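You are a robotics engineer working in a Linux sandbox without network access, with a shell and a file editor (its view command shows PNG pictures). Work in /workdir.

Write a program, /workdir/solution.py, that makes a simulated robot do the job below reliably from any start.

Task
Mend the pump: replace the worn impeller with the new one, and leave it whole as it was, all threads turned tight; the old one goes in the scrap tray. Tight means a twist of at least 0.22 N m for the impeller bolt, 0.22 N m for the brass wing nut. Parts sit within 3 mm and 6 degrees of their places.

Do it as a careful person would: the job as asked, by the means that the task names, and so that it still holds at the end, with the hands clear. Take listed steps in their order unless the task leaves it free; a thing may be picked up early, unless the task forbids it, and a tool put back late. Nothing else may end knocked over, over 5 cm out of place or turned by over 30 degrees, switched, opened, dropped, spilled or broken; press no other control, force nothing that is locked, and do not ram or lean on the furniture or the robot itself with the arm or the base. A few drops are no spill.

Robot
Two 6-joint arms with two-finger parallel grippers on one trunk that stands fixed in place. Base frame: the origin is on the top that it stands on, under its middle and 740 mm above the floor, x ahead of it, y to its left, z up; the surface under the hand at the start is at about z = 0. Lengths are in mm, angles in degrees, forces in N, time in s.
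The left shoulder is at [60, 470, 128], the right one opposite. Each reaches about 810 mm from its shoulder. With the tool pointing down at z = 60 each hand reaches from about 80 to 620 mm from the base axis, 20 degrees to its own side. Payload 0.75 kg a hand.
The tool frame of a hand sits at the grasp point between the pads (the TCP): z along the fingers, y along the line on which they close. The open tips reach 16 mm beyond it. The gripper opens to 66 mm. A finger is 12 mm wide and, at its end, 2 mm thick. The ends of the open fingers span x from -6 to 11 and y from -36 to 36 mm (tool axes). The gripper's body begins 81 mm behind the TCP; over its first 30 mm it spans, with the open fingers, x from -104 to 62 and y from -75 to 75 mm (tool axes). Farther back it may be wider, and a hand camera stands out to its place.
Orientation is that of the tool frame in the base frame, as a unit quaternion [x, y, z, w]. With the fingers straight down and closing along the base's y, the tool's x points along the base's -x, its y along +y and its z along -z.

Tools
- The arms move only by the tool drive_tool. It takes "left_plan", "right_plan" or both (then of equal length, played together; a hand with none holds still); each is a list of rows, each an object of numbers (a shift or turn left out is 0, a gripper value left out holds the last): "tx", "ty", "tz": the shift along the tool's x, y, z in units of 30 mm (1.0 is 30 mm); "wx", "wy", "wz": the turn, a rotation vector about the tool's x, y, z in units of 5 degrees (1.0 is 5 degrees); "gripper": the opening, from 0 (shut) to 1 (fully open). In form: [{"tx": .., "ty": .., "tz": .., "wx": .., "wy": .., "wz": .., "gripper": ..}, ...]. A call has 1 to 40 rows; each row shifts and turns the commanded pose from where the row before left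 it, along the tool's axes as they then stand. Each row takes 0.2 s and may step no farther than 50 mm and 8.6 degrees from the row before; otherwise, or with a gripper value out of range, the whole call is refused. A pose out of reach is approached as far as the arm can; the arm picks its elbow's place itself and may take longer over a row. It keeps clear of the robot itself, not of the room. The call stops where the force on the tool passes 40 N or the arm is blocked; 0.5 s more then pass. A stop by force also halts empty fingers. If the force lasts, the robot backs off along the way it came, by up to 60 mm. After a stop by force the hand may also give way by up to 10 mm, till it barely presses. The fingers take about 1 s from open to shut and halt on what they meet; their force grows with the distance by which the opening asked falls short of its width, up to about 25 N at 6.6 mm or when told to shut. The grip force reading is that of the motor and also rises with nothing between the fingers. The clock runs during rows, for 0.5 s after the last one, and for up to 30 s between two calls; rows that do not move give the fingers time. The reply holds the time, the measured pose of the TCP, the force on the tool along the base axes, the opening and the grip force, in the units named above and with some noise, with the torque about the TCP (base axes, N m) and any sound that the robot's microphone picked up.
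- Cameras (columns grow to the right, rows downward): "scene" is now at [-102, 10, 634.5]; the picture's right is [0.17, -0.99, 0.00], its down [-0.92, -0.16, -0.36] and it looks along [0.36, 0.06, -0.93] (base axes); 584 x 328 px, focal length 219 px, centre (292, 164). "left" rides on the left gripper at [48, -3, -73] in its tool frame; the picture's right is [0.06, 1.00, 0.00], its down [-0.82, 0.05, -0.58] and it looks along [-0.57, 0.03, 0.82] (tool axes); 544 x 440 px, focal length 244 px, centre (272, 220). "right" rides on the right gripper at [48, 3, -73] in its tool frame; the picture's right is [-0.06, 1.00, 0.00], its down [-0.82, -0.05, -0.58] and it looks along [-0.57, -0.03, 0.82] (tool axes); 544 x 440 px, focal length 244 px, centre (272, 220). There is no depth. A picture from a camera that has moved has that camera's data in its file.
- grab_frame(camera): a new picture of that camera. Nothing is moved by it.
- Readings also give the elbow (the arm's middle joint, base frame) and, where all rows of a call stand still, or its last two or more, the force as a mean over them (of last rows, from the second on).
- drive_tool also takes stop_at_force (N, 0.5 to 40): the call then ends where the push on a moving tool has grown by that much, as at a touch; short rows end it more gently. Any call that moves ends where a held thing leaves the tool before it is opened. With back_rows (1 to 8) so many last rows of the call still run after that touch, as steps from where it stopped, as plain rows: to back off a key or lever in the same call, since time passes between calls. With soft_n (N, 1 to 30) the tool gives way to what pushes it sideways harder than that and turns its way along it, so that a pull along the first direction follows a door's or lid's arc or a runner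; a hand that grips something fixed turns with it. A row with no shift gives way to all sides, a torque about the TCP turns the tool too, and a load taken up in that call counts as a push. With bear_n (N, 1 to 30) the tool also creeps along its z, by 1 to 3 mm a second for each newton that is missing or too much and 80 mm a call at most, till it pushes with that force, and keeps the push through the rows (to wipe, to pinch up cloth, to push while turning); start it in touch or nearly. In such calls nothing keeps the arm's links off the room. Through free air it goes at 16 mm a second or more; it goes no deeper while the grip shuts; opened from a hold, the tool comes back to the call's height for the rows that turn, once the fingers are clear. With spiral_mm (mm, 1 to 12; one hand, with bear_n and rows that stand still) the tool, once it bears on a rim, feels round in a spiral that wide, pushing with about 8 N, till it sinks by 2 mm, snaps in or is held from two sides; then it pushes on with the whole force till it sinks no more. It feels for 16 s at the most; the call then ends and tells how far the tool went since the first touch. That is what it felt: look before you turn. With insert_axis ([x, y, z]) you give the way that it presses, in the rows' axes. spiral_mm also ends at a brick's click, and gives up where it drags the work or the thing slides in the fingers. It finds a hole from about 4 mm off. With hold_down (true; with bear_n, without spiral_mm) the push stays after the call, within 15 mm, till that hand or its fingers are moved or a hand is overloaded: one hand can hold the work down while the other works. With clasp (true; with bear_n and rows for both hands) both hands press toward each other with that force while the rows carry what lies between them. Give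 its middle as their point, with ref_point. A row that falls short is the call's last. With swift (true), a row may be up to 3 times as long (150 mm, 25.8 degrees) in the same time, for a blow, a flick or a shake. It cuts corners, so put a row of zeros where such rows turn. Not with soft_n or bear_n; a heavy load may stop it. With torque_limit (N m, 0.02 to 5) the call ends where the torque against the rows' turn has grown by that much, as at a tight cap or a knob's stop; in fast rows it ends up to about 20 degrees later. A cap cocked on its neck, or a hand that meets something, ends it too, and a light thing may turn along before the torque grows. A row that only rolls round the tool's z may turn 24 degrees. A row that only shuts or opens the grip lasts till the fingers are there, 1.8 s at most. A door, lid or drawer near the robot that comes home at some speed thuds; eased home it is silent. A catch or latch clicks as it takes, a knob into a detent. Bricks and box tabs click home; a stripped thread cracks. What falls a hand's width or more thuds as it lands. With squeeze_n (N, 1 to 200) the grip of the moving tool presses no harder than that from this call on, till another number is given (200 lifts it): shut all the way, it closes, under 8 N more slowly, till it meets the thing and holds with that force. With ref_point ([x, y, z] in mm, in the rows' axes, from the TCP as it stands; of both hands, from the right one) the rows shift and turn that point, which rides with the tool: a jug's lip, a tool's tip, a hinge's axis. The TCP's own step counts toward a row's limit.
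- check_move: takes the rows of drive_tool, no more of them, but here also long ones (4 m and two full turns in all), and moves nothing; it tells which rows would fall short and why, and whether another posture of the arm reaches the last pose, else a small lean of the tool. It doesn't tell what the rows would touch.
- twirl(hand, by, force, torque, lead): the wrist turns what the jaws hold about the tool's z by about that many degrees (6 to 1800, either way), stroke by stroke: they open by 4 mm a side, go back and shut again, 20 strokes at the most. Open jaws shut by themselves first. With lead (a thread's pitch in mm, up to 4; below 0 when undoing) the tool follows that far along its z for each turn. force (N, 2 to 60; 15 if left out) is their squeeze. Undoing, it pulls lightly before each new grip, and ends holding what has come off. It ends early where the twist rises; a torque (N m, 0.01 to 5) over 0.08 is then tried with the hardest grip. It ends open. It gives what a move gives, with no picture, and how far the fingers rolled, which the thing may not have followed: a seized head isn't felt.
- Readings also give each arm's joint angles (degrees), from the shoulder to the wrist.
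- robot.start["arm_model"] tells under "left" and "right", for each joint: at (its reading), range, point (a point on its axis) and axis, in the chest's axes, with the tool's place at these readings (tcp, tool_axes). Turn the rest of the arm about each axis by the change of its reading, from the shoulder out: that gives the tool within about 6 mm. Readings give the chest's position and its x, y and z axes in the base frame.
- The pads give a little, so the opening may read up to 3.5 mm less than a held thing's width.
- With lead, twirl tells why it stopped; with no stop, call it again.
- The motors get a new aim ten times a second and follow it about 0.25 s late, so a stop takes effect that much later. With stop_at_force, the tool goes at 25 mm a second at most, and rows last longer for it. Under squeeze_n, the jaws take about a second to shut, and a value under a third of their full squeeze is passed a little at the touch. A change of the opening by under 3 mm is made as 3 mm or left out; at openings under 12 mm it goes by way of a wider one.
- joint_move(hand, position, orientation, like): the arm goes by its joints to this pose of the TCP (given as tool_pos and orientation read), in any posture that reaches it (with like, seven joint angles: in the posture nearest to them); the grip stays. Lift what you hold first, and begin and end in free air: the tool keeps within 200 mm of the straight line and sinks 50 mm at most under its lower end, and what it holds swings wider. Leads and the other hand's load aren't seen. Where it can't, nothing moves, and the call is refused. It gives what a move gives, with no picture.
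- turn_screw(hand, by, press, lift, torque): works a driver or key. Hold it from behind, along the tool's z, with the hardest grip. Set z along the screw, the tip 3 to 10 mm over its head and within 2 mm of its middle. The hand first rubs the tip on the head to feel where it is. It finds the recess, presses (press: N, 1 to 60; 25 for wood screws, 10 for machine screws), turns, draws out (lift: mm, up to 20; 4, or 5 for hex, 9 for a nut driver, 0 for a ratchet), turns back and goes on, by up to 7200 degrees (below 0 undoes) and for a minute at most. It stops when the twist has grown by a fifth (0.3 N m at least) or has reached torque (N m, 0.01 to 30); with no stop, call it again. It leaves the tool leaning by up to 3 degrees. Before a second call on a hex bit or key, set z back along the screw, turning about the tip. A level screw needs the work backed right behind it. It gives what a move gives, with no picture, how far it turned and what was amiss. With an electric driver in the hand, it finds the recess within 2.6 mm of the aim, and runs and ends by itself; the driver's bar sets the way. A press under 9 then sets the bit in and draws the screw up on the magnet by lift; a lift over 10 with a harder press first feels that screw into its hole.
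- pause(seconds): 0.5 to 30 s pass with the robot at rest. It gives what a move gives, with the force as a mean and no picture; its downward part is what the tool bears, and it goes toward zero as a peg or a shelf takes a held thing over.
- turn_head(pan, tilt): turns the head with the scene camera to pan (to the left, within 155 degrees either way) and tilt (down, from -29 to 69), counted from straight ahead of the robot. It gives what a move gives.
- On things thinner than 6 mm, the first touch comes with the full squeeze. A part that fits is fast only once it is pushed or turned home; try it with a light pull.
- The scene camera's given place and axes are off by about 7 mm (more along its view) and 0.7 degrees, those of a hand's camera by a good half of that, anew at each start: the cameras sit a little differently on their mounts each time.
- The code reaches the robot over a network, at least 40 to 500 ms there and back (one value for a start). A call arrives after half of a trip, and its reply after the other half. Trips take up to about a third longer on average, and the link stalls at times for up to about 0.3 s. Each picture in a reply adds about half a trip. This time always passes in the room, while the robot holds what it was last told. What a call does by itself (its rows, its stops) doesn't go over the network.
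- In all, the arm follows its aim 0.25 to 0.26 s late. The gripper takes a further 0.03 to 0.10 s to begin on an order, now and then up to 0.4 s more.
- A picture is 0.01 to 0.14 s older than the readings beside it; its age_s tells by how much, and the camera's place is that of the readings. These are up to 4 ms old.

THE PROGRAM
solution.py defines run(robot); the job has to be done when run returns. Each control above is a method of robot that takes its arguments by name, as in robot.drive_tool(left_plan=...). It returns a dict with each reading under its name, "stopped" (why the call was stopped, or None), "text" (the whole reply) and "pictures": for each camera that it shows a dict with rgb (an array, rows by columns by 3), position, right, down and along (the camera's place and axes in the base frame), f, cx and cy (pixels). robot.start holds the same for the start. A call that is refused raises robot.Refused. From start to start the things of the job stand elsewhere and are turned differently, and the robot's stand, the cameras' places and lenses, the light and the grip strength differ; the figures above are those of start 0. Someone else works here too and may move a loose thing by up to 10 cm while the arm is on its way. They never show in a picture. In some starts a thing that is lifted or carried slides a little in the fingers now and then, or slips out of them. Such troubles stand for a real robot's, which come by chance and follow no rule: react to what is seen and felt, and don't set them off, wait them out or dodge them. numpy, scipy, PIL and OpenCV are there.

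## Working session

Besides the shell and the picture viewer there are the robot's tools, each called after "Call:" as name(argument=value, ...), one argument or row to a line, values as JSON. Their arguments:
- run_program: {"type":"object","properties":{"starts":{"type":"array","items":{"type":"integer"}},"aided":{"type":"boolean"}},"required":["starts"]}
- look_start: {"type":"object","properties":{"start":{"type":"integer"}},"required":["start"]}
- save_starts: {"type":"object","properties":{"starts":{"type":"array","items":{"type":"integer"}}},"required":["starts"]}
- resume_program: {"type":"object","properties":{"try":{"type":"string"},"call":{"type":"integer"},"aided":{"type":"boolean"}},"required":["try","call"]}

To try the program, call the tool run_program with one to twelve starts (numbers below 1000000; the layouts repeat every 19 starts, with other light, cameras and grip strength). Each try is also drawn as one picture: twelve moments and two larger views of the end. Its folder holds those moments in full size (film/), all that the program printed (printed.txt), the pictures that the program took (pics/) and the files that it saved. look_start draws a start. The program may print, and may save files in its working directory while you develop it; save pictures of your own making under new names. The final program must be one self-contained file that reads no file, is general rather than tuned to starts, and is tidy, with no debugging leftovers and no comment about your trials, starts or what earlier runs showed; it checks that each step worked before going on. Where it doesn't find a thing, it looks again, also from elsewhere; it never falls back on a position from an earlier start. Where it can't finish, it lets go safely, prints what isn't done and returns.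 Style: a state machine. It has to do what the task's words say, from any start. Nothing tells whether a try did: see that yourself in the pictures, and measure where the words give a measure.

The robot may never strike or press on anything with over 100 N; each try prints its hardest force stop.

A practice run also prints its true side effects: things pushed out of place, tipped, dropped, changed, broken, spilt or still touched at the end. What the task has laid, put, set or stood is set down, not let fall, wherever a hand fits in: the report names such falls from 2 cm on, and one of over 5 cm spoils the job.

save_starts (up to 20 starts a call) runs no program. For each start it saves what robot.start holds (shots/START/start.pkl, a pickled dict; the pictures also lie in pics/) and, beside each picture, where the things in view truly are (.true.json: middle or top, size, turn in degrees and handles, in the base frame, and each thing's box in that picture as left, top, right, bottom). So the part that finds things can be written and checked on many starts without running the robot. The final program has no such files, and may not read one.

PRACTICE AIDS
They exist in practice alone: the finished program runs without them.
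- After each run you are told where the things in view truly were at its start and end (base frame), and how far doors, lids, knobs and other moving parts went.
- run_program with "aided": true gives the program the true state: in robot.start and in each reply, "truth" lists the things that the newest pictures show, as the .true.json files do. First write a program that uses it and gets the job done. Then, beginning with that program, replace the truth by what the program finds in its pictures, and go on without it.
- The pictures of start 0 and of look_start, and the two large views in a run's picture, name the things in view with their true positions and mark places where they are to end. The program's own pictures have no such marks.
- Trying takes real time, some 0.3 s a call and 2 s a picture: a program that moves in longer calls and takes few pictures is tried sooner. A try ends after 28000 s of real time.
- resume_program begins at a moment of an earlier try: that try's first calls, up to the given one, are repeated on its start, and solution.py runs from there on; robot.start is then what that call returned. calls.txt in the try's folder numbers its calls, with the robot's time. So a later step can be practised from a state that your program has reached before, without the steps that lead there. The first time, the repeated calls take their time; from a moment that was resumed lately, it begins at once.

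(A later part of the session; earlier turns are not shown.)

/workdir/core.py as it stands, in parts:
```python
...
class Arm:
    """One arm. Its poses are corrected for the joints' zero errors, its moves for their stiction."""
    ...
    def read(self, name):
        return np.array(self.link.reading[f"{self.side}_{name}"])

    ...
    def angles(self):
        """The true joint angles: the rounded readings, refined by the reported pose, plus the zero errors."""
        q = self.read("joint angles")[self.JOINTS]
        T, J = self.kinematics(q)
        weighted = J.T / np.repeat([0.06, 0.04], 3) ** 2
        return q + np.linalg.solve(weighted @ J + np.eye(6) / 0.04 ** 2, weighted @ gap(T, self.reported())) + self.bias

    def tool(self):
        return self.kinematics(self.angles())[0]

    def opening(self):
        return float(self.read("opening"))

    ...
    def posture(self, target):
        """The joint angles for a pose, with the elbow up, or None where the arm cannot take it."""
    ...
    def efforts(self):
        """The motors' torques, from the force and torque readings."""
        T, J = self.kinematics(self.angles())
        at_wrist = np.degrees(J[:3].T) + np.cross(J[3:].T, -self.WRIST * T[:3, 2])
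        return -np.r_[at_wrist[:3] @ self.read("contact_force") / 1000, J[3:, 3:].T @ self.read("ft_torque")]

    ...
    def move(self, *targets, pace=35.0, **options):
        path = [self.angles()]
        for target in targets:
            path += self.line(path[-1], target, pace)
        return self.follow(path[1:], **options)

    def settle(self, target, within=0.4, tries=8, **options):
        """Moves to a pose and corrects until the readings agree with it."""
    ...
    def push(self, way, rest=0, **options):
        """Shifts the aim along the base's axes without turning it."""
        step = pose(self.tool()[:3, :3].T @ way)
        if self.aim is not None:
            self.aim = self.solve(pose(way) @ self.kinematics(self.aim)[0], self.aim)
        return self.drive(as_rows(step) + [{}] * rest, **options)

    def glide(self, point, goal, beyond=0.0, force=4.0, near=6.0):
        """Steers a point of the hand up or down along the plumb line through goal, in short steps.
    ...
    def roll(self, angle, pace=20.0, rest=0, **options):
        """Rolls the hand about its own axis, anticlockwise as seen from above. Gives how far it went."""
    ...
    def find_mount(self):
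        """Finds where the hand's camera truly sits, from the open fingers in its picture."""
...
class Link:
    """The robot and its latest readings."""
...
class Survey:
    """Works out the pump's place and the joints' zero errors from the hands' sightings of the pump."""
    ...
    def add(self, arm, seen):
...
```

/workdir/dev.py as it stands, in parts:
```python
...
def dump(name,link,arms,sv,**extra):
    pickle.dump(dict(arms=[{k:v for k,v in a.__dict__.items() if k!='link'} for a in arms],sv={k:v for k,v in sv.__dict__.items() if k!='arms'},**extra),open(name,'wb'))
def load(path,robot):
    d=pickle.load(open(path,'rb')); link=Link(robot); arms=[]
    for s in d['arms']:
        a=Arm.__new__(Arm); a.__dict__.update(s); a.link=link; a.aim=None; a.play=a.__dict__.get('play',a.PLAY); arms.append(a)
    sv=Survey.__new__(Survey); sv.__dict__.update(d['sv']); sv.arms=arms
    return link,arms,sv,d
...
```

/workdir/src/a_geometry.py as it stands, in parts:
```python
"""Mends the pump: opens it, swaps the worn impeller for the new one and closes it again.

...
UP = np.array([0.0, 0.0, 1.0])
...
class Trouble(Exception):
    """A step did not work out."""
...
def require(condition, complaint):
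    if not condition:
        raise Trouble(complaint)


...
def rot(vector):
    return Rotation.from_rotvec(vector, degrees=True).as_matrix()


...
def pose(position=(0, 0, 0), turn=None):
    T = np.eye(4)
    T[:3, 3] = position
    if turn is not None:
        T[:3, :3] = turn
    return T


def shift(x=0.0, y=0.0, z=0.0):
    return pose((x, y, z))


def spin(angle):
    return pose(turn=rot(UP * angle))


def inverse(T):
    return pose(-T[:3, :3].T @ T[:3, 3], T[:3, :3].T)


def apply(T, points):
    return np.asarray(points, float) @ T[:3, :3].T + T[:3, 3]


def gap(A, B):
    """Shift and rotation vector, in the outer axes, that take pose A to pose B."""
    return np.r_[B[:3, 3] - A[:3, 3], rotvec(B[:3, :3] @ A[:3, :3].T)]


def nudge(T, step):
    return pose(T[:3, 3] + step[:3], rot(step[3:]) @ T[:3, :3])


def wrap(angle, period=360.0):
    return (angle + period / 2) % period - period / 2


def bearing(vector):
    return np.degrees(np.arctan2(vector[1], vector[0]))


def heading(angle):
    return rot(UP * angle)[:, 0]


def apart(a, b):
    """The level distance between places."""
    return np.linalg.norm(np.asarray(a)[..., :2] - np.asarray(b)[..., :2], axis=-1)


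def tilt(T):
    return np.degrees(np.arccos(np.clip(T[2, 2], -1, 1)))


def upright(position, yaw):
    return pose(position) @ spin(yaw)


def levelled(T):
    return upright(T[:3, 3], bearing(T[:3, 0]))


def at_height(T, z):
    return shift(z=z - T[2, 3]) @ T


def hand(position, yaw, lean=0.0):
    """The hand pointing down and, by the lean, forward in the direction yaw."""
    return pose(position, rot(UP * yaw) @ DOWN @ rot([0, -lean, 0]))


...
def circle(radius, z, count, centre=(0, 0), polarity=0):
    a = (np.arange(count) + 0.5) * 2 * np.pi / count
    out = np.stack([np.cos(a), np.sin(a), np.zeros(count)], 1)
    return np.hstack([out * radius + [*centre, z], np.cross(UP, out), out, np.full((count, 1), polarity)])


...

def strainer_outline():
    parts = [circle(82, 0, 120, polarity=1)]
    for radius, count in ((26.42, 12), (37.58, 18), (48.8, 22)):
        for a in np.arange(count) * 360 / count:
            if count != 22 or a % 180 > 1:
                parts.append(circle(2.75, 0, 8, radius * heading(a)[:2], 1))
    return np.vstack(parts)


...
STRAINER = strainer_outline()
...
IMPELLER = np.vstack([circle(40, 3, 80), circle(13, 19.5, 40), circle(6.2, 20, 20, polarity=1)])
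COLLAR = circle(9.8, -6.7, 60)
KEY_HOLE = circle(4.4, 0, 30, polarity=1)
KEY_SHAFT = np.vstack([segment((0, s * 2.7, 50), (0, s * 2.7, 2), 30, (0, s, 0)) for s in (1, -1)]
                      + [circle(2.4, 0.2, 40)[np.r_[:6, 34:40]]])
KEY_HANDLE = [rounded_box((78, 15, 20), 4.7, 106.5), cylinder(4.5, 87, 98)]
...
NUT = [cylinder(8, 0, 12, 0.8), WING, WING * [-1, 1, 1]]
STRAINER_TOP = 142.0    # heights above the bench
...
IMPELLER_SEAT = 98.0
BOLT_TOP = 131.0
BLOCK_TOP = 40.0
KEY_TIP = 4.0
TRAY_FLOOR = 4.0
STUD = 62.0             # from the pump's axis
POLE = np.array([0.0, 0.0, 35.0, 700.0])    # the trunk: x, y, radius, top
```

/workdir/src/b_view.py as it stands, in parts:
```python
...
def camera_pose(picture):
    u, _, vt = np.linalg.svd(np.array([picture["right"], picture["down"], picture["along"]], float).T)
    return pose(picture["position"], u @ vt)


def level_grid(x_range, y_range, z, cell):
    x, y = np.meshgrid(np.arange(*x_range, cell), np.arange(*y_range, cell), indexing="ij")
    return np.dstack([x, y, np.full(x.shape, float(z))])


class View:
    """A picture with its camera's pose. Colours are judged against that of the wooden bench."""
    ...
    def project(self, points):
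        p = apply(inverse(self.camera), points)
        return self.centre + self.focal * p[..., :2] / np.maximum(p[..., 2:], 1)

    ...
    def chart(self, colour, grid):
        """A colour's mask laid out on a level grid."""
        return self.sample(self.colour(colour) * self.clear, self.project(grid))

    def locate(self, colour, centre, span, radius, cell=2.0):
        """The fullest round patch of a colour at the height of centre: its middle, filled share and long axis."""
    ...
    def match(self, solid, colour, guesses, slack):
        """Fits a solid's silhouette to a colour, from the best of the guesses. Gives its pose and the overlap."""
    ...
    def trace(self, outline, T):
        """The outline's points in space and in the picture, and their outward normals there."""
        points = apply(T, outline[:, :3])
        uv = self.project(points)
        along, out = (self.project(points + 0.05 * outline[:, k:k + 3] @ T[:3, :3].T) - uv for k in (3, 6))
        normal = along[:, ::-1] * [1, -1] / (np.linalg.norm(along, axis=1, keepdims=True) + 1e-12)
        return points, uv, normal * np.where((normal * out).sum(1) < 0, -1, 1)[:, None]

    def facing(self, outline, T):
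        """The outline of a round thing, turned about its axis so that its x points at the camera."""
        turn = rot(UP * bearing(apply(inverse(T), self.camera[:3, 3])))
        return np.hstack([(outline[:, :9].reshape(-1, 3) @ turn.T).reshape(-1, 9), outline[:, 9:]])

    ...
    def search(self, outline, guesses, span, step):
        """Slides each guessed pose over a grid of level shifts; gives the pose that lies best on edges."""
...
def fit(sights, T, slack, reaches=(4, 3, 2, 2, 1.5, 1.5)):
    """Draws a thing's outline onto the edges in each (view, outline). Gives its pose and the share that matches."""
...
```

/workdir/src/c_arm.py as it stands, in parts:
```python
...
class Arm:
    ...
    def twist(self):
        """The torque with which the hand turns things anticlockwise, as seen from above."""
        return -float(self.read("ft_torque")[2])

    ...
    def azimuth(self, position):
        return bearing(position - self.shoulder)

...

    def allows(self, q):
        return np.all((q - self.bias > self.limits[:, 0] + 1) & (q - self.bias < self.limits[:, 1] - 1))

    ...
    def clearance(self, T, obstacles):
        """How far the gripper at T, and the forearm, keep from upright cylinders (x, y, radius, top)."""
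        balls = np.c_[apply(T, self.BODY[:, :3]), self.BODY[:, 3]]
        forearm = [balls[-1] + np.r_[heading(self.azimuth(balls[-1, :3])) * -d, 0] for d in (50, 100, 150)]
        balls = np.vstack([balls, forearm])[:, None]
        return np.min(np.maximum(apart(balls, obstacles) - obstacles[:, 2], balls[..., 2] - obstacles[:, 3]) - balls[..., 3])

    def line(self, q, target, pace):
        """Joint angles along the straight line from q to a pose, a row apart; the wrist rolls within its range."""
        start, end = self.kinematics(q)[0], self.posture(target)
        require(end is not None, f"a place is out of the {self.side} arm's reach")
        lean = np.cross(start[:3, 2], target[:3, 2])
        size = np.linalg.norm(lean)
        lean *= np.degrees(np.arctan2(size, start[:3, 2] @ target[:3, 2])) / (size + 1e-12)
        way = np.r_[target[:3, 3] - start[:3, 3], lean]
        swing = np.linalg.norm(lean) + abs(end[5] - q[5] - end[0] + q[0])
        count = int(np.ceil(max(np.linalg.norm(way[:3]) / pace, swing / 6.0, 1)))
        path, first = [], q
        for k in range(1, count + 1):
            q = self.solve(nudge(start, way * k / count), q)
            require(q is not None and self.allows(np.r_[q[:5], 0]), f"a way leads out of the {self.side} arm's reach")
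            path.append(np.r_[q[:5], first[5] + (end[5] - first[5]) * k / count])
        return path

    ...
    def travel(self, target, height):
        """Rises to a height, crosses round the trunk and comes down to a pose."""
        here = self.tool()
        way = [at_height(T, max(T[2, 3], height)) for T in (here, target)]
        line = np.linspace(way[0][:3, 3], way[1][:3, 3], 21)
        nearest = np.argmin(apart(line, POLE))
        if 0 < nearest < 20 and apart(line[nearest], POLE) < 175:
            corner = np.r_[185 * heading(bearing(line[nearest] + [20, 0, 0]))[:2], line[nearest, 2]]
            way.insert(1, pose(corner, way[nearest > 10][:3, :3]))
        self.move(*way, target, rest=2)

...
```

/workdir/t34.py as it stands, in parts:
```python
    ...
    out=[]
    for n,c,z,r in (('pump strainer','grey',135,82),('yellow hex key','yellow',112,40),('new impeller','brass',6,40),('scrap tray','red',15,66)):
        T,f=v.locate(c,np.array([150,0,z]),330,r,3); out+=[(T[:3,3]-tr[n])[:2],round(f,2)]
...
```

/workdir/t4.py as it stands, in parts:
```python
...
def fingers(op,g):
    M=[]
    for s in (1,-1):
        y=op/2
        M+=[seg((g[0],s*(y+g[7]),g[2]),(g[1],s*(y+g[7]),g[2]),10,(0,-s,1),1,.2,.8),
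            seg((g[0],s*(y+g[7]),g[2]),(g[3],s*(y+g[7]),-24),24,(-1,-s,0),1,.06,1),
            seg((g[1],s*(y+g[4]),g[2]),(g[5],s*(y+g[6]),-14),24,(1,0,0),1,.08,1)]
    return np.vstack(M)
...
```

```bash
cd /workdir; cat > src/d_parts.py <<'E'


# ---------------------------------------------------------------- the parts


class Part:
    """A loose part: how it is seen and gripped, where it was seen last, and how it sits in the hand if it is held."""

    GRIP_HEIGHT = 0.0       # of the pads above the part's origin
    PAD = np.zeros(3)       # the point of the hand that goes there
    LEAN = 0.0
    YAWS = range(0, 360, 15)
    OPENING, WIDTH = 52.0, 0.0
    COLOUR, RADIUS, MIDDLE, FILL = "brass", 0.0, 0.0, (0.0, 0.0)    # the patch of colour that it makes

    def __init__(self, name, arm, T):
        self.name, self.arm, self.pose = name, arm, T
        self.held = None

    def grasp(self, yaw):
        """The hand's pose in the part's frame."""
        return hand(UP * self.GRIP_HEIGHT, yaw, self.LEAN) @ pose(-self.PAD)

    def is_gripped(self):
        return abs(self.arm.opening() - self.WIDTH) < 2.5

    def spot(self, view, span):
        """Finds the part roughly, by its colour, within a span of where it was."""
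        T, fill = view.locate(self.COLOUR, self.pose[:3, 3] + UP * self.MIDDLE, span, self.RADIUS, 1 + span / 150)
        note('  spot', self.name, T[:3, 3], fill)  # DEV
        require(self.FILL[0] < fill < self.FILL[1], f"the {self.name} is not to be seen")
        self.pose = shift(z=-self.MIDDLE) @ T

    def see(self, view, span=5.0):
        """Finds the part exactly: in the hand, within a short span of where it was, or by its colour within a long one."""
        if self.held is not None:
            self.pose = self.arm.tool() @ self.held
        if span > 25:
            self.spot(view, span)
        T, share = self.align(view, min(span, 20), span > 25)
        note('  see', self.name, T[:3, 3], round(bearing(T[:3, 0])), round(tilt(T), 1), 'd', gap(self.pose, T)[:3], float(share))  # DEV
        require(share > 1, f"the {self.name} is not where it was expected")
        self.pose = T
        if self.held is not None:
            self.held = inverse(self.arm.tool()) @ T
        return T

    def align(self, view, span, any_yaw):
        """Fits the part's shape. Gives its pose, and how well it matches (1 is just enough)."""
        raise NotImplementedError


class Strainer(Part):
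    GRIP_HEIGHT, OPENING, WIDTH = 19.0, 66.0, 31.1
    COLOUR, RADIUS, MIDDLE, FILL = "grey", 82.0, -6.0, (0.55, 1.2)
    HEIGHT = 34.0

    def align(self, view, span, any_yaw):
        T = self.pose
        if any_yaw:
            rim = STRAINER[:120]
            T = view.search(rim, [shift(z=z) @ T for z in range(-15, 16, 5)], span, 1.5)
            T = fit([(view, rim)], T, [30, 30, 30, 3, 3, 0.1])[0]
            T = view.search(STRAINER, [T @ spin(yaw) for yaw in range(-90, 90, 2)], 4, 1)
        else:
            guesses = [shift(z=z) @ T @ spin(yaw) for z in (-span / 2, 0, span / 2) for yaw in (-3, 0, 3)]
            T = view.search(STRAINER[::2], guesses, span, 1.2)
        for _ in range(2):
            T, share = fit([(view, STRAINER)], T, [30, 30, 30, 5, 5, 5])
        return T, share / 0.5


class Nut(Part):
    GRIP_HEIGHT, OPENING, WIDTH = 18.5, 52.0, 14.6
    YAWS = (0, 180)
    RADIUS, MIDDLE, FILL = 22.0, 12.0, (0.12, 0.7)
    PITCH, HALF_TURNS = 1.25, 13

    def align(self, view, span, any_yaw):
        yaws = range(-90, 90, 10) if self.held is None else range(-30, 31, 10)
        slack = [5, 5, 1.5, 0.3, 0.3, 30] if self.held is None else [5, 5, 1.5, 3, 3, 30]
        T, overlap = view.match(NUT, "brass", [self.pose @ spin(yaw) for yaw in yaws], slack)
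        return T, overlap / 0.7


class Impeller(Part):
    GRIP_HEIGHT, PAD, LEAN, OPENING, WIDTH = 16.5, np.array([4, 0, 11.5]), 22.0, 45.0, 25.3
    RADIUS, MIDDLE, FILL = 40.0, 6.0, (0.6, 1.25)

    def align(self, view, span, any_yaw):
        T = view.search(IMPELLER, [shift(z=z) @ self.pose for z in (-3, 0, 3)], span, 0.8)
        T, share = fit([(view, IMPELLER)], T, [5, 5, 4, 3, 3, 0.1] if self.held is not None else [5, 5, 4, 1, 1, 0.1])
        return T, share / 0.4


class WornImpeller(Impeller):
    COLOUR = "rust"


class Bolt(Part):
    GRIP_HEIGHT, OPENING, WIDTH = 4.5, 34.0, 18.4
    PITCH, HALF_TURNS = 1.0, 13

    def align(self, view, span, any_yaw):
        T, share = fit([(view, COLLAR)], view.search(COLLAR, [self.pose], span, 0.5), [5, 5, 0.3, 0.1, 0.1, 0.1])
        return T, share / 0.5


class Key(Part):
    GRIP_HEIGHT, LEAN, OPENING, WIDTH = 106.5, 30.0, 45.0, 13.9
    YAWS = (0, 180)
    COLOUR, RADIUS, MIDDLE, FILL = "yellow", 42.0, 108.0, (0.07, 0.6)

    def align(self, view, span, any_yaw):
        if self.held is None:
            T, overlap = view.match(KEY_HANDLE, "brass", [self.pose], [9, 9, 1.5, 0.2, 0.2, 10])
            return T, overlap / 0.75
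        grip = self.pose @ shift(z=self.GRIP_HEIGHT)
        swings = [grip @ pose(turn=rot([a, b, 0])) @ shift(z=-self.GRIP_HEIGHT)
                  for a in np.arange(-5, 5.1, 0.5) for b in np.arange(-9, 9.1, 0.6)]
        return self.fit_shaft([view], view.search(view.facing(KEY_SHAFT, self.pose), swings, 0, 1), 0.5)

    def fit_shaft(self, views, T, slide):
        """Fits the shaft of the held key, which may swing about the grip and slide in it a little."""
        down = np.r_[0, 0, -self.GRIP_HEIGHT, np.zeros(7)]
        sights = [(view, view.facing(KEY_SHAFT, T) + down) for view in views]
        grip, share = fit(sights, T @ shift(z=self.GRIP_HEIGHT), [slide] * 3 + [4, 4, 0.1], (3, 2, 2, 1.5, 1.5))
        return grip @ shift(z=-self.GRIP_HEIGHT), share / 0.45


class Tray(Part):
    COLOUR, RADIUS, MIDDLE, FILL = "red", 68.0, 18.0, (0.6, 1.3)
E
cat > src/e_job.py <<'E'


# ---------------------------------------------------------------- the job


class Job:
    """The state machine. Each state is a method that gives the next state, or raises Trouble."""

    CRUISE = 215.0      # the height at which an empty hand clears everything
    OVER_STUDS = 170.0  # the height at which a carried part's foot does

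    def __init__(self, robot):
        self.link = Link(robot)
        self.left, self.right = self.arms = [Arm(self.link, side) for side in ("left", "right")]
        self.strainer = Strainer("strainer", self.left, shift(150, 0, STRAINER_TOP))
        self.key = Key("hex key", self.right, shift(150, 0, KEY_TIP))
        self.new = Impeller("new impeller", self.right, shift(150, 0, 0))
        self.tray = Tray("scrap tray", self.right, shift(150, 0, TRAY_FLOOR))
        self.worn = WornImpeller("worn impeller", self.right, None)
        self.bolt = Bolt("impeller bolt", self.left, None)
        self.nuts = [Nut(f"{arm.side} wing nut", arm, None) for arm in self.arms]
        self.nut = self.nuts[0]
        self.pump = self.key_home = self.wood = self.leaflet = None
        self.scene_error = np.zeros(3)
        self.parking, self.seats = {}, {}
        self.closing = False

    # ---- looking

    def scene(self):
        picture = self.link.picture("scene")
        view = View(picture, pose(-self.scene_error) @ camera_pose(picture), self.wood)
        self.wood = view.wood
        return view

    def spot_from_above(self, parts):
        """Finds parts anywhere on the bench with the head's camera, turning the head if need be."""
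        for pan in (None, 0, -25, 25):
            if pan is not None:
                self.link.call("turn_head", pan=pan, tilt=66)
            view = self.scene()
            try:
                for part in parts:
                    part.pose = shift(150, 0, part.pose[2, 3])
                    part.spot(view, 360)
                return view
            except Trouble as trouble:
                complaint = trouble
        raise complaint

    def find(self, part):
        """Finds a part with the hand's camera, near its last place or farther off."""
        view = part.arm.view()
        try:
            return part.see(view, 12)
        except Trouble:
            return part.see(view, 130)

    def obstacles(self):
        """What stands on the bench, as upright cylinders (x, y, radius, top)."""
        things = [POLE, (*self.pump[:2, 3], 86, 150), (*apply(self.pump, [-30, -100, 0])[:2], 22, 125),
                  (*self.tray.pose[:2, 3], 80, 30), *self.leaflet]
        things += [(*arm.shoulder[:2], 85, 190) for arm in self.arms]
        things += [(*apply(self.key_home, [x, 0, 0])[:2], 14, 122) for x in (-26, 0, 26)]
        return np.array(things, float)

    def choose_parking(self, view):
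        """Free places on the bench, near the pump, for the strainer and the nuts."""
        grid = level_grid((-100, 520), (-560, 560), 0, 4)
        self.leaflet = [(x, y, 10, 265) for x, y, _ in grid[::5, ::5][
            cv2.blur(view.chart("paper", grid), (5, 5))[::5, ::5] > 0.6]]
        taken = cv2.medianBlur((view.chart("wood", grid) < 0.5).astype(np.uint8), 3) | (apart(grid, self.pump[:3, 3]) < 115)
        room = 4 * cv2.distanceTransform(np.pad(1 - taken, 1), cv2.DIST_L2, 5)[1:-1, 1:-1]
        for part, need in ((self.strainer, 90), (self.nuts[0], 45), (self.nuts[1], 45)):
            reach = apart(grid, part.arm.shoulder)
            usable = (room > need) & (reach > 190) & (reach < 470) & (grid[..., 0] > 40)
            require(usable.any(), f"there is no room for the {part.name}")
            score = np.minimum(room, 110) - 0.1 * apart(grid, self.pump[:3, 3])
            self.parking[part] = grid[usable][np.argmax(score[usable])]
            room = np.minimum(room, apart(grid, self.parking[part]) - 45)
            room[apart(grid, self.parking[part]) < 135] = 0
        note('parking', *self.parking.values())  # DEV

    # ---- handling

    def rest(self, arm):
        arm.travel(hand([230, arm.sign * 450, 320], 0), self.CRUISE)

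    def best_pose(self, arm, candidates, hover):
        """Of hand poses that would all do, the one in reach that keeps clearest of things and is easiest on the arm."""
        obstacles, rated = self.obstacles(), []
        for T in candidates:
            postures = [arm.posture(shift(z=z) @ T) for z in (0, hover)]
            if all(q is not None for q in postures):
                rated.append((min(arm.clearance(T, obstacles), 25) - 0.05 * abs(postures[0][5]), len(rated), T))
        require(rated, f"a place is out of the {arm.side} arm's reach")
        note('  best', float(max(rated)[0]), round(bearing(-max(rated)[2][:3, 0])))  # DEV
        return max(rated)[2]

    def reach_for(self, part, yaw=None):
        """Brings the open hand round a part, following it if it has been moved."""
        arm = part.arm
        arm.grip(part.OPENING)
        for _ in range(4):
            before = levelled(part.pose)
            yaws = part.YAWS if yaw is None else [yaw - bearing(before[:3, 0])]
            grasp = self.best_pose(arm, [before @ part.grasp(turn) for turn in yaws], 50)
            nearby = apart(arm.tool()[:3, 3], grasp[:3, 3]) < 25
            arm.travel(shift(z=50) @ grasp, 0 if nearby else self.CRUISE)
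            change = gap(before, levelled(self.find(part)))
            if np.linalg.norm(change[:2]) < 10 and (yaw is not None or abs(change[5]) < 10):
                break
        if yaw is None:
            grasp = nudge(grasp, np.r_[0, 0, 0, 0, 0, change[5]])
        goal = part.pose[:3, 3] + UP * part.GRIP_HEIGHT
        arm.move(pose(goal + UP * 22 - grasp[:3, :3] @ part.PAD, grasp[:3, :3]))
        goal = part.see(arm.view())[:3, 3] + UP * part.GRIP_HEIGHT
        require(arm.glide(part.PAD, goal, near=3) < 3, f"the hand does not get down to the {part.name}")

    def close_on(self, part):
        part.arm.grip(0)
        require(part.is_gripped(), f"the fingers have missed the {part.name}")

    def take_hold(self, part):
        """Grips the part that the hand is round, and notes how it sits in the fingers."""
        self.close_on(part)
        if part is not self.key:
            part.see(part.arm.view())
        part.held = inverse(part.arm.tool()) @ levelled(part.pose)

    def lift(self, part, by):
        """Draws the held part straight up. Gives whether it came."""
        arm = part.arm
        short = arm.glide(part.held[:3, 3], apply(arm.tool(), part.held[:3, 3]) + UP * by, near=-9)
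        require(part.is_gripped(), f"the {part.name} has slipped out of the fingers")
        return short < 3

    def pick(self, part, lift):
        if part.held is None:
            self.reach_for(part)
            self.take_hold(part)
            require(self.lift(part, lift), f"the {part.name} does not come up")

    def carry(self, part, goals, hover, foot=0.0):
        """Carries the held part over the handiest of the goals, and looks how it sits in the hand by then."""
        arm = part.arm
        target = self.best_pose(arm, [goal @ inverse(part.held) for goal in goals], hover)
        nearby = apart(arm.tool()[:3, 3], target[:3, 3]) < 15
        arm.travel(shift(z=hover) @ target, 0 if nearby else self.OVER_STUDS + foot + (target[2, 3] - goals[0][2, 3]))
        require(part.is_gripped(), f"the {part.name} has slipped out of the fingers")
        return part.see(arm.view())

    def lower(self, part, place, near=6.0, force=3.0):
        """Lowers the held part until it rests, which has to be at the height of the place."""
        short = part.arm.glide(part.held[:3, 3], place, beyond=8, force=force, near=near)
        require(short < 3.5, f"the {part.name} stops {short:.0f} mm above its place")

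    def release(self, part):
        arm = part.arm
        part.pose, part.held = levelled(arm.tool() @ part.held), None
        arm.grip(part.OPENING)
        arm.move(shift(z=45) @ arm.tool(), pace=15)

    @staticmethod
    def any_way_round(place):
        return [upright(place, yaw) for yaw in range(0, 360, 15)]

    def on_pump(self, x, z):
        return at_height(self.pump @ shift(x), z)

    # ---- turning threads by hand

    def first_yaw(self, part):
        """The hand's yaw at the clockwise end of its strokes, which keep its overhang away from the trunk."""
        return part.arm.azimuth(part.pose[:3, 3]) - 90 + 30 * part.arm.sign

    def regrip(self, part, turn, rise):
        """Opens the fingers, rolls back and follows the thread."""
        arm = part.arm
        arm.grip(part.OPENING)
        arm.roll(turn)
        part.pose = shift(z=rise) @ part.pose
        arm.settle(hand(part.pose[:3, 3] + UP * part.GRIP_HEIGHT, bearing(-arm.tool()[:3, 0])), 1.3, 2)
        self.close_on(part)

    def unscrew(self, part, first_turn):
        """Spins a part off its thread by half turns, and draws it off once it is free. Gives whether it came."""
        arm = part.arm
        self.close_on(part)
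        arm.roll(first_turn)
        for strokes in range(1, part.HALF_TURNS + 7):
            self.regrip(part, -180, part.PITCH / 2 * (strokes <= part.HALF_TURNS))
            arm.roll(180)
            note('  undo', strokes, arm.twist(), arm.opening(), arm.tool()[:3, 3] - part.pose[:3, 3])  # DEV
            if strokes >= part.HALF_TURNS and (strokes - part.HALF_TURNS) % 2 == 0:
                part.held = inverse(arm.tool()) @ upright(part.pose[:3, 3], bearing(-arm.tool()[:3, 0]) - part.LAG)
                if self.lift(part, 16):
                    return True
                part.held = None
                arm.push(-6 * UP)
        return False

    def screw_down(self, part, limit):
        """Spins a part that stands on its thread down by half turns, until the twist has grown by the limit."""
        arm = part.arm
        for strokes in range(part.HALF_TURNS + 10):
            if strokes:
                self.regrip(part, 180, -part.PITCH / 2 * (strokes <= part.HALF_TURNS))
            stopped = arm.roll(-180, 20 if strokes < part.HALF_TURNS - 3 else 8, torque_limit=limit)
            note('  screw', strokes, arm.twist(), arm.opening(), arm.tool()[:3, 3] - part.pose[:3, 3], arm.read('contact_force'), self.truth(part))  # DEV
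            if stopped:
                return strokes
        return None

    def truth(self, part): return ''  # DEV

    # ---- the key

    def key_at(self, tip, yaw):
        return upright(tip, yaw) @ inverse(self.key.held)

    def key_yaws(self):
        """The yaws through which the right hand can swing the key over the bolt."""
        top = self.on_pump(0, BOLT_TOP)[:3, 3]
        yaws = [yaw for yaw in self.right.azimuth(top) + np.arange(-20, 56, 5)
                if self.right.posture(self.key_at(top + UP * 35, yaw)) is not None]
        require(len(yaws) > 8, "the key cannot be swung far enough")
        return yaws

    def sight_key(self):
        """Finds the bolt and the key's tip with both hands' cameras. Gives the bolt's top as the right arm has it."""
        views, tops = [arm.view() for arm in self.arms], []
        for view in views:
            self.bolt.pose = self.on_pump(0, BOLT_TOP)
            tops.append(self.bolt.see(view, 6)[:3, 3])
        views[0].camera = pose(tops[1] - tops[0]) @ views[0].camera
        T = self.right.tool() @ self.key.held
        T = views[0].search(views[0].facing(KEY_SHAFT, T), [shift(z=z) @ T for z in np.arange(-3, 3.1, 0.5)], 0, 1) @ np.eye(4)
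        T, share = self.key.fit_shaft(views, T, 1.5)
        note('  sight', T[:3, 3] - tops[1], 'd', gap(self.right.tool() @ self.key.held, T), float(share))  # DEV
        require(share > 1, "the key's tip is not to be seen")
        self.key.held = inverse(self.right.tool()) @ T
        return tops[1]

    def swing_key(self, yaws, wanted):
        """Sets the key on the bolt and swings it through the yaws under a light push, so that it drops in where it fits.

        Ends early at the wanted twist. Gives how far the key turned in the socket, and the most twist beyond friction."""
        arm, key, top = self.right, self.key, self.on_pump(0, BOLT_TOP)[:3, 3]
        way = np.sign(yaws[1] - yaws[0])
        arm.travel(self.key_at(top + UP * 28, yaws[0]), self.OVER_STUDS + key.GRIP_HEIGHT)
        self.left.grip(66)
        self.left.travel(hand(top + [-35, 60, 55], -60, 45), self.CRUISE)
        arm.glide(key.held[:3, 3], top + UP * 9, near=-3)
        top = self.sight_key()
        short = arm.glide(key.held[:3, 3], top, beyond=6, near=9)
        self.rest(self.left)
        require(-5.2 < short < 1.5, "the key has missed the socket")
        turned, twists = 0.0, []
        for yaw in np.arange(yaws[0], yaws[-1], 4 * way) + 4 * way:
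            arm.move(self.key_at(top - UP * 6.5, yaw), rest=2)
            depth = top[2] - apply(arm.tool(), key.held[:3, 3])[2]
            twists.append(way * arm.twist())
            note('  swing', round(yaw), apply(arm.tool(), key.held[:3, 3]) - top, twists[-1], self.truth(self.bolt))  # DEV
            require(key.is_gripped() and depth < 5.5, "the key has slipped")
            turned += 4 * (depth > 2.3)
            if twists[-1] > wanted or way > 0 and turned > 45:
                break
        arm.move(self.key_at(top - UP * 4, yaw - 5 * way))
        require(self.lift(key, 16), "the key sticks in the socket")
        return turned, max(twists)

    # ---- states

    def look_over_bench(self):
        for arm in self.arms:
            arm.grip(66)
            self.rest(arm)
        view = self.spot_from_above([self.strainer, self.key, self.new, self.tray])
        self.pump, self.key_home = upright(self.strainer.pose[:3, 3], 90), self.key.pose
        self.choose_parking(view)
        return self.calibrate_cameras

    def calibrate_cameras(self):
        for arm, place in ((self.left, self.parking[self.strainer]), (self.right, self.parking[self.nuts[1]])):
            for turn in (0, -30, 30, -60):
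                arm.travel(hand(place + UP * 150 - 80 * heading(arm.azimuth(place) + turn) * 0.5, arm.azimuth(place) + turn), self.CRUISE)
                if arm.find_mount():
                    break
            else:
                raise Trouble(f"the {arm.side} camera does not show its fingers")
            self.rest(arm)
        return self.survey_pump

    def survey_pump(self):
        survey, roughly = Survey(self.arms), self.pump[:3, 3]
        for arm in self.arms[::-1]:
            for back, rise, yaw, lean in ((90, 90, 90, 15), (50, 60, 30, 10)):
                arm.travel(hand(self.pump[:3, 3] + [0, arm.sign * back, rise], -arm.sign * yaw, lean), self.CRUISE)
                self.strainer.pose = self.pump
                seen = self.strainer.see(arm.view(), 60 if back > 50 else 8)
                self.pump = survey.add(arm, seen @ spin(180 * (seen[1, 0] < 0)))
            self.rest(arm)
        self.scene_error = self.scene_error + roughly - self.pump[:3, 3]
        view = self.spot_from_above([self.key, self.new, self.tray])
        self.key.pose = self.key_home = upright(self.key.pose[:3, 3], wrap(bearing(self.key.pose[:3, 0]), 180))
        self.choose_parking(view)
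        return self.undo_nut

    def undo_nut(self):
        nut, arm = self.nut, self.nut.arm
        nut.pose = self.on_pump(arm.sign * STUD, STRAINER_TOP)
        arm.grip(nut.OPENING)
        first = self.first_yaw(nut)
        arm.travel(hand(nut.pose[:3, 3] + UP * 65, first + 90), self.CRUISE)
        start = first + (bearing(nut.see(arm.view())[:3, 0]) + 20 - first) % 180
        self.reach_for(nut, start - 20)
        require(self.unscrew(nut, first + 180 - start + 20), f"the {nut.name} does not come off")
        return self.park_nut

    def park_nut(self):
        nut = self.nut
        self.pick(nut, 16)
        self.carry(nut, self.any_way_round(self.parking[nut]), 25)
        self.lower(nut, self.parking[nut])
        self.release(nut)
        nut.see(nut.arm.view())
        self.rest(nut.arm)
        if nut is self.nuts[0]:
            self.nut = self.nuts[1]
            return self.undo_nut
        return self.lift_strainer

    def lift_strainer(self):
        strainer = self.strainer
        strainer.pose = self.pump
        self.reach_for(strainer, -90)
        self.take_hold(strainer)
        self.seats[strainer] = levelled(strainer.pose)
        require(self.lift(strainer, 25), "the strainer does not come up")
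        return self.park_strainer

    def park_strainer(self):
        strainer = self.strainer
        place = self.parking[strainer] + UP * strainer.HEIGHT
        self.pick(strainer, 10)
        self.carry(strainer, [upright(place, bearing(self.pump[:3, 0]))], 25, strainer.HEIGHT)
        self.lower(strainer, place)
        self.release(strainer)
        strainer.see(self.left.view())
        self.rest(self.left)
        return self.take_key

    def take_key(self):
        key, arm = self.key, self.right
        self.reach_for(key)
        self.key_home = key.pose = key.pose @ spin(180 * (key.pose[:3, 0] @ arm.tool()[:3, 0] > 0))
        self.take_hold(key)
        require(self.lift(key, 45), "the key sticks in its block")
        arm.move(shift(z=45) @ arm.tool(), rest=2)
        key.see(arm.view())
        return self.tighten_bolt if self.closing else self.loosen_bolt

    def loosen_bolt(self):
        turned = 0.0
        for _ in range(4):
            turned = self.swing_key(self.key_yaws(), 0.9)[0]
            if turned > 35:
                return self.return_key
        raise Trouble("the key does not turn the bolt")

    def tighten_bolt(self):
        for _ in range(5):
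            if self.swing_key(self.key_yaws()[::-1], 0.55)[1] > 0.55:
                return self.return_key
        raise Trouble("the bolt does not get tight")

    def return_key(self):
        key, arm = self.key, self.right
        mouth = at_height(self.key_home, BLOCK_TOP)
        self.carry(key, [mouth], 40)
        view = arm.view()
        mouth, share = fit([(view, KEY_HOLE)], view.search(KEY_HOLE, [mouth], 9, 0.5), [5, 5, 0.3, 0.1, 0.1, 0.1])
        note('  hole', gap(self.key_home, mouth), float(share))  # DEV
        require(share > 0.5, "the key's hole is not to be seen")
        require(arm.glide(key.held[:3, 3], mouth[:3, 3], beyond=8) < -5, "the key misses its hole")
        self.lower(key, at_height(mouth, KEY_TIP)[:3, 3], near=0)
        self.release(key)
        key.pose = self.key_home
        key.see(arm.view())
        self.rest(arm)
        return self.seat_strainer if self.closing else self.undo_bolt

    def undo_bolt(self):
        bolt = self.bolt
        bolt.pose = self.on_pump(0, BOLT_TOP)
        self.reach_for(bolt, self.first_yaw(bolt))
        self.seats[bolt] = bolt.pose
        require(self.unscrew(bolt, 180), "the bolt does not come out")
        self.rest(self.left)
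        return self.scrap_worn_impeller

    def scrap_worn_impeller(self):
        worn, arm = self.worn, self.right
        self.spot_from_above([self.tray])
        worn.pose = self.on_pump(0, IMPELLER_SEAT)
        self.reach_for(worn, arm.azimuth(worn.pose[:3, 3]))
        self.take_hold(worn)
        self.seats[worn] = worn.pose
        require(self.lift(worn, 30), "the worn impeller does not come off")
        self.carry(worn, self.any_way_round(self.tray.pose[:3, 3]), 45)
        self.lower(worn, self.tray.pose[:3, 3], near=2)
        self.release(worn)
        worn.see(arm.view())
        self.rest(arm)
        return self.seat_new_impeller

    def seat_new_impeller(self):
        new, arm, seat = self.new, self.right, self.seats[self.worn][:3, 3]
        self.spot_from_above([new])
        self.pick(new, 15)
        yaw = arm.azimuth(seat) - bearing(-arm.tool()[:3, 0]) + bearing((arm.tool() @ new.held)[:3, 0])
        self.carry(new, [upright(seat, yaw)], 45)
        self.lower(new, seat, near=22, force=5)
        self.release(new)
        require(np.linalg.norm(new.see(arm.view())[:3, 3] - seat) < 3, "the new impeller does not sit on the shaft")
        self.rest(arm)
        return self.start_bolt

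    def start_bolt(self):
        bolt, arm = self.bolt, self.left
        seat = self.seats[bolt][:3, 3] + UP * bolt.PITCH * bolt.HALF_TURNS / 2
        arm.travel(hand(seat + UP * 32, self.first_yaw(bolt) + 180), self.CRUISE)
        bolt.see(arm.view())
        self.lower(bolt, seat, near=9)
        bolt.pose, bolt.held = pose(seat), None
        require(self.screw_down(bolt, 0.06) is not None, "the bolt does not run down")
        arm.grip(bolt.OPENING)
        arm.move(shift(z=45) @ arm.tool(), pace=15)
        self.rest(arm)
        self.closing = True
        return self.take_key

    def seat_strainer(self):
        strainer, seat = self.strainer, self.seats[self.strainer]
        self.pick(strainer, 10)
        self.carry(strainer, [seat, seat @ spin(180)], 35, strainer.HEIGHT)
        self.lower(strainer, seat[:3, 3], near=18, force=5)
        self.release(strainer)
        require(np.linalg.norm(strainer.see(self.left.view())[:3, 3] - seat[:3, 3]) < 3, "the strainer does not sit")
        self.nut = self.nuts[0]
        return self.start_nut

    def start_nut(self):
        nut, arm = self.nut, self.nut.arm
        self.pick(nut, 16)
        nut.pose = self.on_pump(arm.sign * STUD, STRAINER_TOP)
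        arm.travel(hand(nut.pose[:3, 3] + UP * 52, self.first_yaw(nut) + 180), self.CRUISE)
        view = arm.view()
        self.strainer.pose = self.pump
        seat = apply(self.strainer.see(view), [arm.sign * STUD, 0, nut.PITCH * nut.HALF_TURNS / 2])
        nut.see(view)
        self.lower(nut, seat, near=8)
        nut.pose, nut.held = pose(seat), None
        require(self.screw_down(nut, 0.12) is not None, f"the {nut.name} does not run down")
        return self.tighten_nut

    def tighten_nut(self):
        nut, arm = self.nut, self.nut.arm
        for _ in range(12):
            arm.roll(-3)
            note('  tight', arm.twist(), arm.opening(), arm.angles()[5], self.truth(nut))  # DEV
            if -arm.twist() > 0.5:
                break
        arm.roll(10)
        arm.grip(nut.OPENING)
        arm.move(shift(z=45) @ arm.tool(), pace=15)
        self.rest(arm)
        if nut is self.nuts[0]:
            self.nut = self.nuts[1]
            return self.start_nut
        return None

    def run(self, state=None):
        state = state or self.look_over_bench
        while state is not None:
            self.checkpoint(state)  # DEV
            try:
                state = state()
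            except Trouble as trouble:
                print(f"{state.__name__}: {trouble}")
                return

    def checkpoint(self, state): pass  # DEV


def run(robot):
    Job(robot).run()
E
python3 - <<'E'
import re
s=open('/workdir/src/d_parts.py').read()
s=s.replace("    PITCH, HALF_TURNS = 1.25, 13\n","    PITCH, HALF_TURNS, LAG = 1.25, 13, 26.0\n").replace("    PITCH, HALF_TURNS = 1.0, 13\n","    PITCH, HALF_TURNS, LAG = 1.0, 13, 0.0\n")
open('/workdir/src/d_parts.py','w').write(s)
s=open('/workdir/src/b_view.py').read()
s=s.replace('''                  "grey":''','''                  "rust": lambda: np.minimum(self.red - 0.2, 0.6 - self.red + np.minimum(self.yellow + 0.05, 0)),
                  "grey":''')
open('/workdir/src/b_view.py','w').write(s)
s=open('/workdir/src/a_geometry.py').read()
s=s.replace("(0, s * 2.7, 2), 30, (0, s, 0)) for","(0, s * 2.7, 2), 30, (0, s, 0), 1) for").replace("circle(2.4, 0.2, 40)[","circle(2.4, 0.2, 40, polarity=1)[")
open('/workdir/src/a_geometry.py','w').write(s)
E
cat > harness.py <<'E'
"""dev harness: logs, checkpoints, annotated views"""
import sys, os, pickle, traceback, numpy as np, cv2
import core
np.set_printoptions(precision=2, suppress=True, linewidth=220)
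def start(robot, resume=None, until=None, patch=None, truth=False, state=None):
    LOG=open('log.txt','w'); views=[]; J=[None]
    def note(*a): print(*[round(float(x),2) if isinstance(x,(float,np.floating)) else x for x in a],file=LOG,flush=True)
    core.note=note
    call0=core.Link.call
    def call(self,name,**k):
        r=call0(self,name,**k); self.calls=getattr(self,'calls',0)+1
        for l in r['text'].split('\n'):
            if 'sound' in l or 'heard' in l or 'microphone' in l: note('   SOUND',l[:150])
        return r
    core.Link.call=call
    init0=core.View.__init__
    def init(self,*a,**k):
        init0(self,*a,**k)
        if J[0] is not None: self.n=J[0].link.calls; self.truth=J[0].link.reading.get('truth'); views.append(self)
    core.View.__init__=init
    def flush():
        os.makedirs('v',exist_ok=True)
        for v in views:
            if not hasattr(v,'fits') and not hasattr(v,'matched'): continue
            im=cv2.resize(v.rgb,None,fx=2,fy=2,interpolation=cv2.INTER_CUBIC).copy()
            last={}
            for o,T,ok in getattr(v,'fits',[]): last[len(o)]=(o,T,ok)
            for o,T,ok in last.values():
                for u,k in zip(v.trace(o,T)[1],ok):
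                    if abs(u).max()<5000: cv2.circle(im,(int(u[0]*2),int(u[1]*2)),1,(0,255,0) if k else (255,0,0),-1)
            if hasattr(v,'matched'):
                for P in v.matched[0]: cv2.polylines(im,[cv2.convexHull((v.project(core.apply(v.matched[1],P))*2).clip(-5000,5000).astype(np.int32))],True,(0,255,255),1)
            cv2.imwrite(f'v/{v.n:04d}.jpg',im[...,::-1],[1,88])
        pickle.dump({v.n:(cv2.imencode('.png',v.rgb)[1],v.camera,v.focal,v.centre,v.wood,np.packbits(v.clear>.5),v.truth) for v in views},open(f'v/raw{J[0].link.calls:04d}.pkl','wb'))
        views.clear()
    class Stop(Exception): pass
    def checkpoint(self,st):
        flush(); l=self.link; r,l.robot=l.robot,None; rd=l.reading; l.reading={k:v for k,v in rd.items() if k!='pictures'}
        pickle.dump((self,st.__name__),open(f'cp{l.calls:04d}_{st.__name__}.pkl','wb')); l.robot,l.reading=r,rd
        note('==',st.__name__,'call',l.calls,'t',rd['t'])
        if st.__name__==until and l.calls>first: raise Stop()
    core.Job.checkpoint=checkpoint
    def tr(self,part):
        if not truth: return ''
        r=self.link.call('grab_frame',camera=part.arm.side if part is not self.bolt or self.key.held is None else 'right')
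        nm=part.name.split()[-1]; ts=[t for t in r.get('truth',[]) if t['name'].endswith(nm) and 'centre' in t]
        ts.sort(key=lambda t:core.apart(t['centre'],part.pose[:3,3]))
        return [(t['centre'],t['yaw'],t['tilt']) for t in ts[:1]]
    core.Job.truth=tr
    if resume:
        job,name=pickle.load(open('/workdir/runs/'+resume,'rb')); job.link.robot=robot; job.link.reading.update(robot.start)
    else:
        job=core.Job(robot); name='look_over_bench'; job.link.calls=0
    J[0]=job; first=job.link.calls
    try:
        if patch: patch(job,note)
        if state!='none': job.run(getattr(job,state or name))
    except Stop: pass
    except Exception: traceback.print_exc(limit=-4,file=sys.stdout)
    flush(); note('end call',job.link.calls,'t',job.link.reading['t'])
E
cat > mk.sh <<'E'
#!/bin/bash
# mk.sh [python kwargs for harness.start]
cd /workdir; cat src/[a-e]_*.py > core.py
cat > solution.py <<F
import sys; sys.path.insert(0,'/workdir')
import harness
def run(robot): harness.start(robot,$1)
F
python3 -c "import core"
E
chmod +x mk.sh; ./mk.sh "until='take_key'"
```

```text
(no output)
```

Call:
run_program(
  starts=[14],
  aided=true,
)

```text
start 14: the program ran to its end; ended at 1 s after 1 calls; force stops 0; side effects: none; picture: runs/041_start14/film.png
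truly, at the start (base frame, mm): new impeller middle [122.0, -127.0, 10.0], turned -100.0 degrees; pump strainer middle [190.0, 50.0, 134.0], turned -90.0 degrees; brass wing nut middle [190.0, 112.0, 154.0], turned -90.0 degrees; brass wing nut middle [190.0, -12.0, 154.0], turned -90.0 degrees; worn impeller middle [190.0, 50.0, 108.0], turned -90.0 degrees; scrap tray top [63.0, -282.0, 4.0], turned 75.0 degrees; yellow hex key middle [259.0, -186.0, 62.0], turned 0.0 degrees; leaflet middle [446.0, 203.0, 133.0], turned -88.0 degrees; scrap tray middle [63.0, -282.0, 15.0], turned -105.0 degrees
truly, at the end (base frame, mm): new impeller middle [122.0, -127.0, 10.0], turned -100.0 degrees; pump strainer middle [190.0, 50.0, 134.0], turned -90.0 degrees; brass wing nut middle [190.0, 112.0, 154.0], turned -90.0 degrees; brass wing nut middle [190.0, -12.0, 154.0], turned -90.0 degrees; worn impeller middle [190.0, 50.0, 108.0], turned -90.0 degrees; scrap tray top [63.0, -282.0, 4.0], turned 75.0 degrees; yellow hex key middle [259.0, -186.0, 62.0], turned 0.0 degrees; leaflet middle [446.0, 203.0, 133.0], turned -88.0 degrees; scrap tray middle [63.0, -282.0, 15.0], turned -105.0 degrees
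look_over_bench: a place is out of the left arm's reach
```

```bash
cd /workdir; export OMP_NUM_THREADS=1; cat > off.py <<'E'
import pickle,numpy as np
from core import *
np.set_printoptions(precision=1,suppress=True,linewidth=200)
class Fake:
    def __init__(s,n): s.start=pickle.load(open(f'/workdir/shots/{n}/start.pkl','rb'))
def arms(n=14):
    l=Link(Fake(n)); return Arm(l,'left'),Arm(l,'right')
E
python3 - <<'E'
from off import *
L,R=arms(); print(L.limits)
for z in (200,240,260,280,300,320,340):
    print(z,[x for x in range(100,620,20) if L.posture(hand([x,450,z],0)) is not None][::1][0:1],[x for x in range(100,660,20) if L.posture(hand([x,450,z],0)) is not None][-1:], L.posture(hand([260,450,z],0)))
for s in range(19):
    L,R=arms(s); print(s,L.tool()[:3,3],R.tool()[:3,3],L.angles()[4].round(),R.angles()[4].round(),L.posture(L.tool()) is not None,R.posture(R.tool()) is not None)
E
```

```text
[[-175.  175.]
 [-104.   70.]
 [   2.  178.]
 [-175.  175.]
 [-105.  126.]
 [-175.  175.]]
200 [100] [600] [  5.7 -30.  123.4   0.   86.6   5.7]
240 [100] [560] [  5.7 -30.  115.7   0.   94.3   5.7]
260 [100] [560] [  5.7 -29.6 111.6   0.   98.    5.7]
280 [100] [540] [  5.7 -28.9 107.3   0.  101.6   5.7]
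300 [100] [520] [  5.7 -28.  102.8   0.  105.3   5.7]
320 [100] [500] [  5.7 -26.9  98.    0.  109.    5.7]
340 [120] [480] [  5.7 -25.6  93.    0.  112.7   5.7]
0 [317.2 273.  316.8] [ 300.7 -470.   325.9] 107.0 109.0 True True
1 [311.8 279.8 317.6] [ 300.7 -470.   326.5] 107.0 109.0 True True
2 [270.9 103.8 316.2] [274.4 -95.  315.9] 115.0 116.0 True True
3 [280.3  77.1 315.9] [ 263.3 -119.8  316.7] 121.0 112.0 True True
4 [300.4 470.3 325.7] [ 305.5 -179.9  317. ] 109.0 110.0 True True
5 [271.6 102.6 315.8] [ 268.9 -108.3  316.6] 115.0 114.0 True True
6 [269.5 108.7 316. ] [ 264.7 -118.   315.9] 114.0 112.0 True True
7 [271.3 104.4 316. ] [ 266.1 -116.2  316. ] 115.0 113.0 True True
8 [307.1 285.1 317.7] [ 300.2 -470.   325.9] 107.0 109.0 True True
9 [283.1  66.7 318.5] [ 258.7 -130.6  316.5] 126.0 111.0 False True
10 [273.3  97.9 315.8] [ 309.5 -171.1  316.5] 116.0 111.0 True True
11 [275.1  93.5 316.7] [ 302.8 -183.8  316.9] 117.0 110.0 True True
12 [266.9 113.9 316.4] [ 308.3 -175.1  316.5] 113.0 110.0 True True
13 [281.2 215.1 317.8] [277.2 -85.8 315. ] 108.0 118.0 True True
14 [283.3  66.2 315.2] [ 268.6 -110.   316.1] 126.0 114.0 False True
15 [300.  470.5 325.7] [ 278.6 -219.9  317.8] 109.0 107.0 True True
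16 [300.7 469.7 326. ] [ 284.5 -211.2  317.4] 109.0 108.0 True True
17 [273.4  98.8 316. ] [ 294.5 -197.5  316.9] 115.0 109.0 True True
18 [264.9 118.8 315.9] [ 271.6 -101.8  316. ] 113.0 115.0 True True
```

```bash
cd /workdir; python3 - <<'E'
s=open('src/c_arm.py').read()
s=s.replace('''    def allows(self, q):
        return np.all((q - self.bias > self.limits[:, 0] + 1) & (q - self.bias < self.limits[:, 1] - 1))''','''    def allows(self, q, margin=1.0):
        return np.all((q - self.bias > self.limits[:, 0] + margin) & (q - self.bias < self.limits[:, 1] - margin))''')
s=s.replace("self.allows(np.r_[q[:5], 0]), f","self.allows(np.r_[q[:5], 0], -2), f")
s=s.replace("        self.move(*way, target, rest=2)","        self.move(*way[int(here[2, 3] >= height):], target, rest=2)")
open('src/c_arm.py','w').write(s)
E
./mk.sh "until='take_key'"
```

```text
(no output)
```

Call:
run_program(
  starts=[14],
  aided=true,
)

```text
start 14: the program ran to its end; ended at 30 s after 13 calls; force stops 0; side effects: none; picture: runs/042_start14/film.png
truly, at the start (base frame, mm): new impeller middle [122.0, -127.0, 10.0], turned -100.0 degrees; pump strainer middle [190.0, 50.0, 134.0], turned -90.0 degrees; brass wing nut middle [190.0, 112.0, 154.0], turned -90.0 degrees; brass wing nut middle [190.0, -12.0, 154.0], turned -90.0 degrees; worn impeller middle [190.0, 50.0, 108.0], turned -90.0 degrees; scrap tray top [63.0, -282.0, 4.0], turned 75.0 degrees; yellow hex key middle [259.0, -186.0, 62.0], turned 0.0 degrees; leaflet middle [446.0, 203.0, 133.0], turned -88.0 degrees; scrap tray middle [63.0, -282.0, 15.0], turned -105.0 degrees
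truly, at the end (base frame, mm): new impeller middle [122.0, -127.0, 10.0], turned -100.0 degrees; pump strainer middle [190.0, 50.0, 134.0], turned -90.0 degrees; brass wing nut middle [190.0, 112.0, 154.0], turned -90.0 degrees; brass wing nut middle [190.0, -12.0, 154.0], turned -90.0 degrees; worn impeller middle [190.0, 50.0, 108.0], turned -90.0 degrees; scrap tray top [63.0, -282.0, 4.0], turned 75.0 degrees; yellow hex key middle [259.0, -186.0, 62.0], turned 0.0 degrees; scrap tray middle [63.0, -282.0, 15.0], turned -105.0 degrees; leaflet middle [446.0, 203.0, 133.0], turned -88.0 degrees
survey_pump: the strainer is not where it was expected
```

```bash
cd /workdir; cat $(ls -d runs/* | tail -1)/log.txt | cut -c1-200
```

```text
== look_over_bench call 0 t 0.0
  spot strainer [188.4   44.48 136.  ] 0.94
  spot hex key [ 260.33 -186.36  112.  ] 0.16
  spot new impeller [ 125.16 -129.22    6.  ] 0.97
  spot scrap tray [  69.6  -283.96   22.  ] 1.04
parking [228. 264.   0.] [ 48. 220.   0.] [ 248. -344.    0.]
== calibrate_cameras call 5 t 9.2
mount left [-1.16  2.2   0.92 -0.1   0.15  0.42] 1.0 [5.05 0.19 0.33]
mount right [-1.09 -0.96 -3.21 -0.06 -0.04 -0.06] 1.0 [5.06 0.15 0.28]
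== survey_pump call 11 t 24.5
  spot strainer [220.6   36.54 136.  ] 0.61
  see strainer [199.51  33.06 142.66] -17 3.0 d [-21.09  -3.48   0.66] 0.52
end call 13 t 29.7
```

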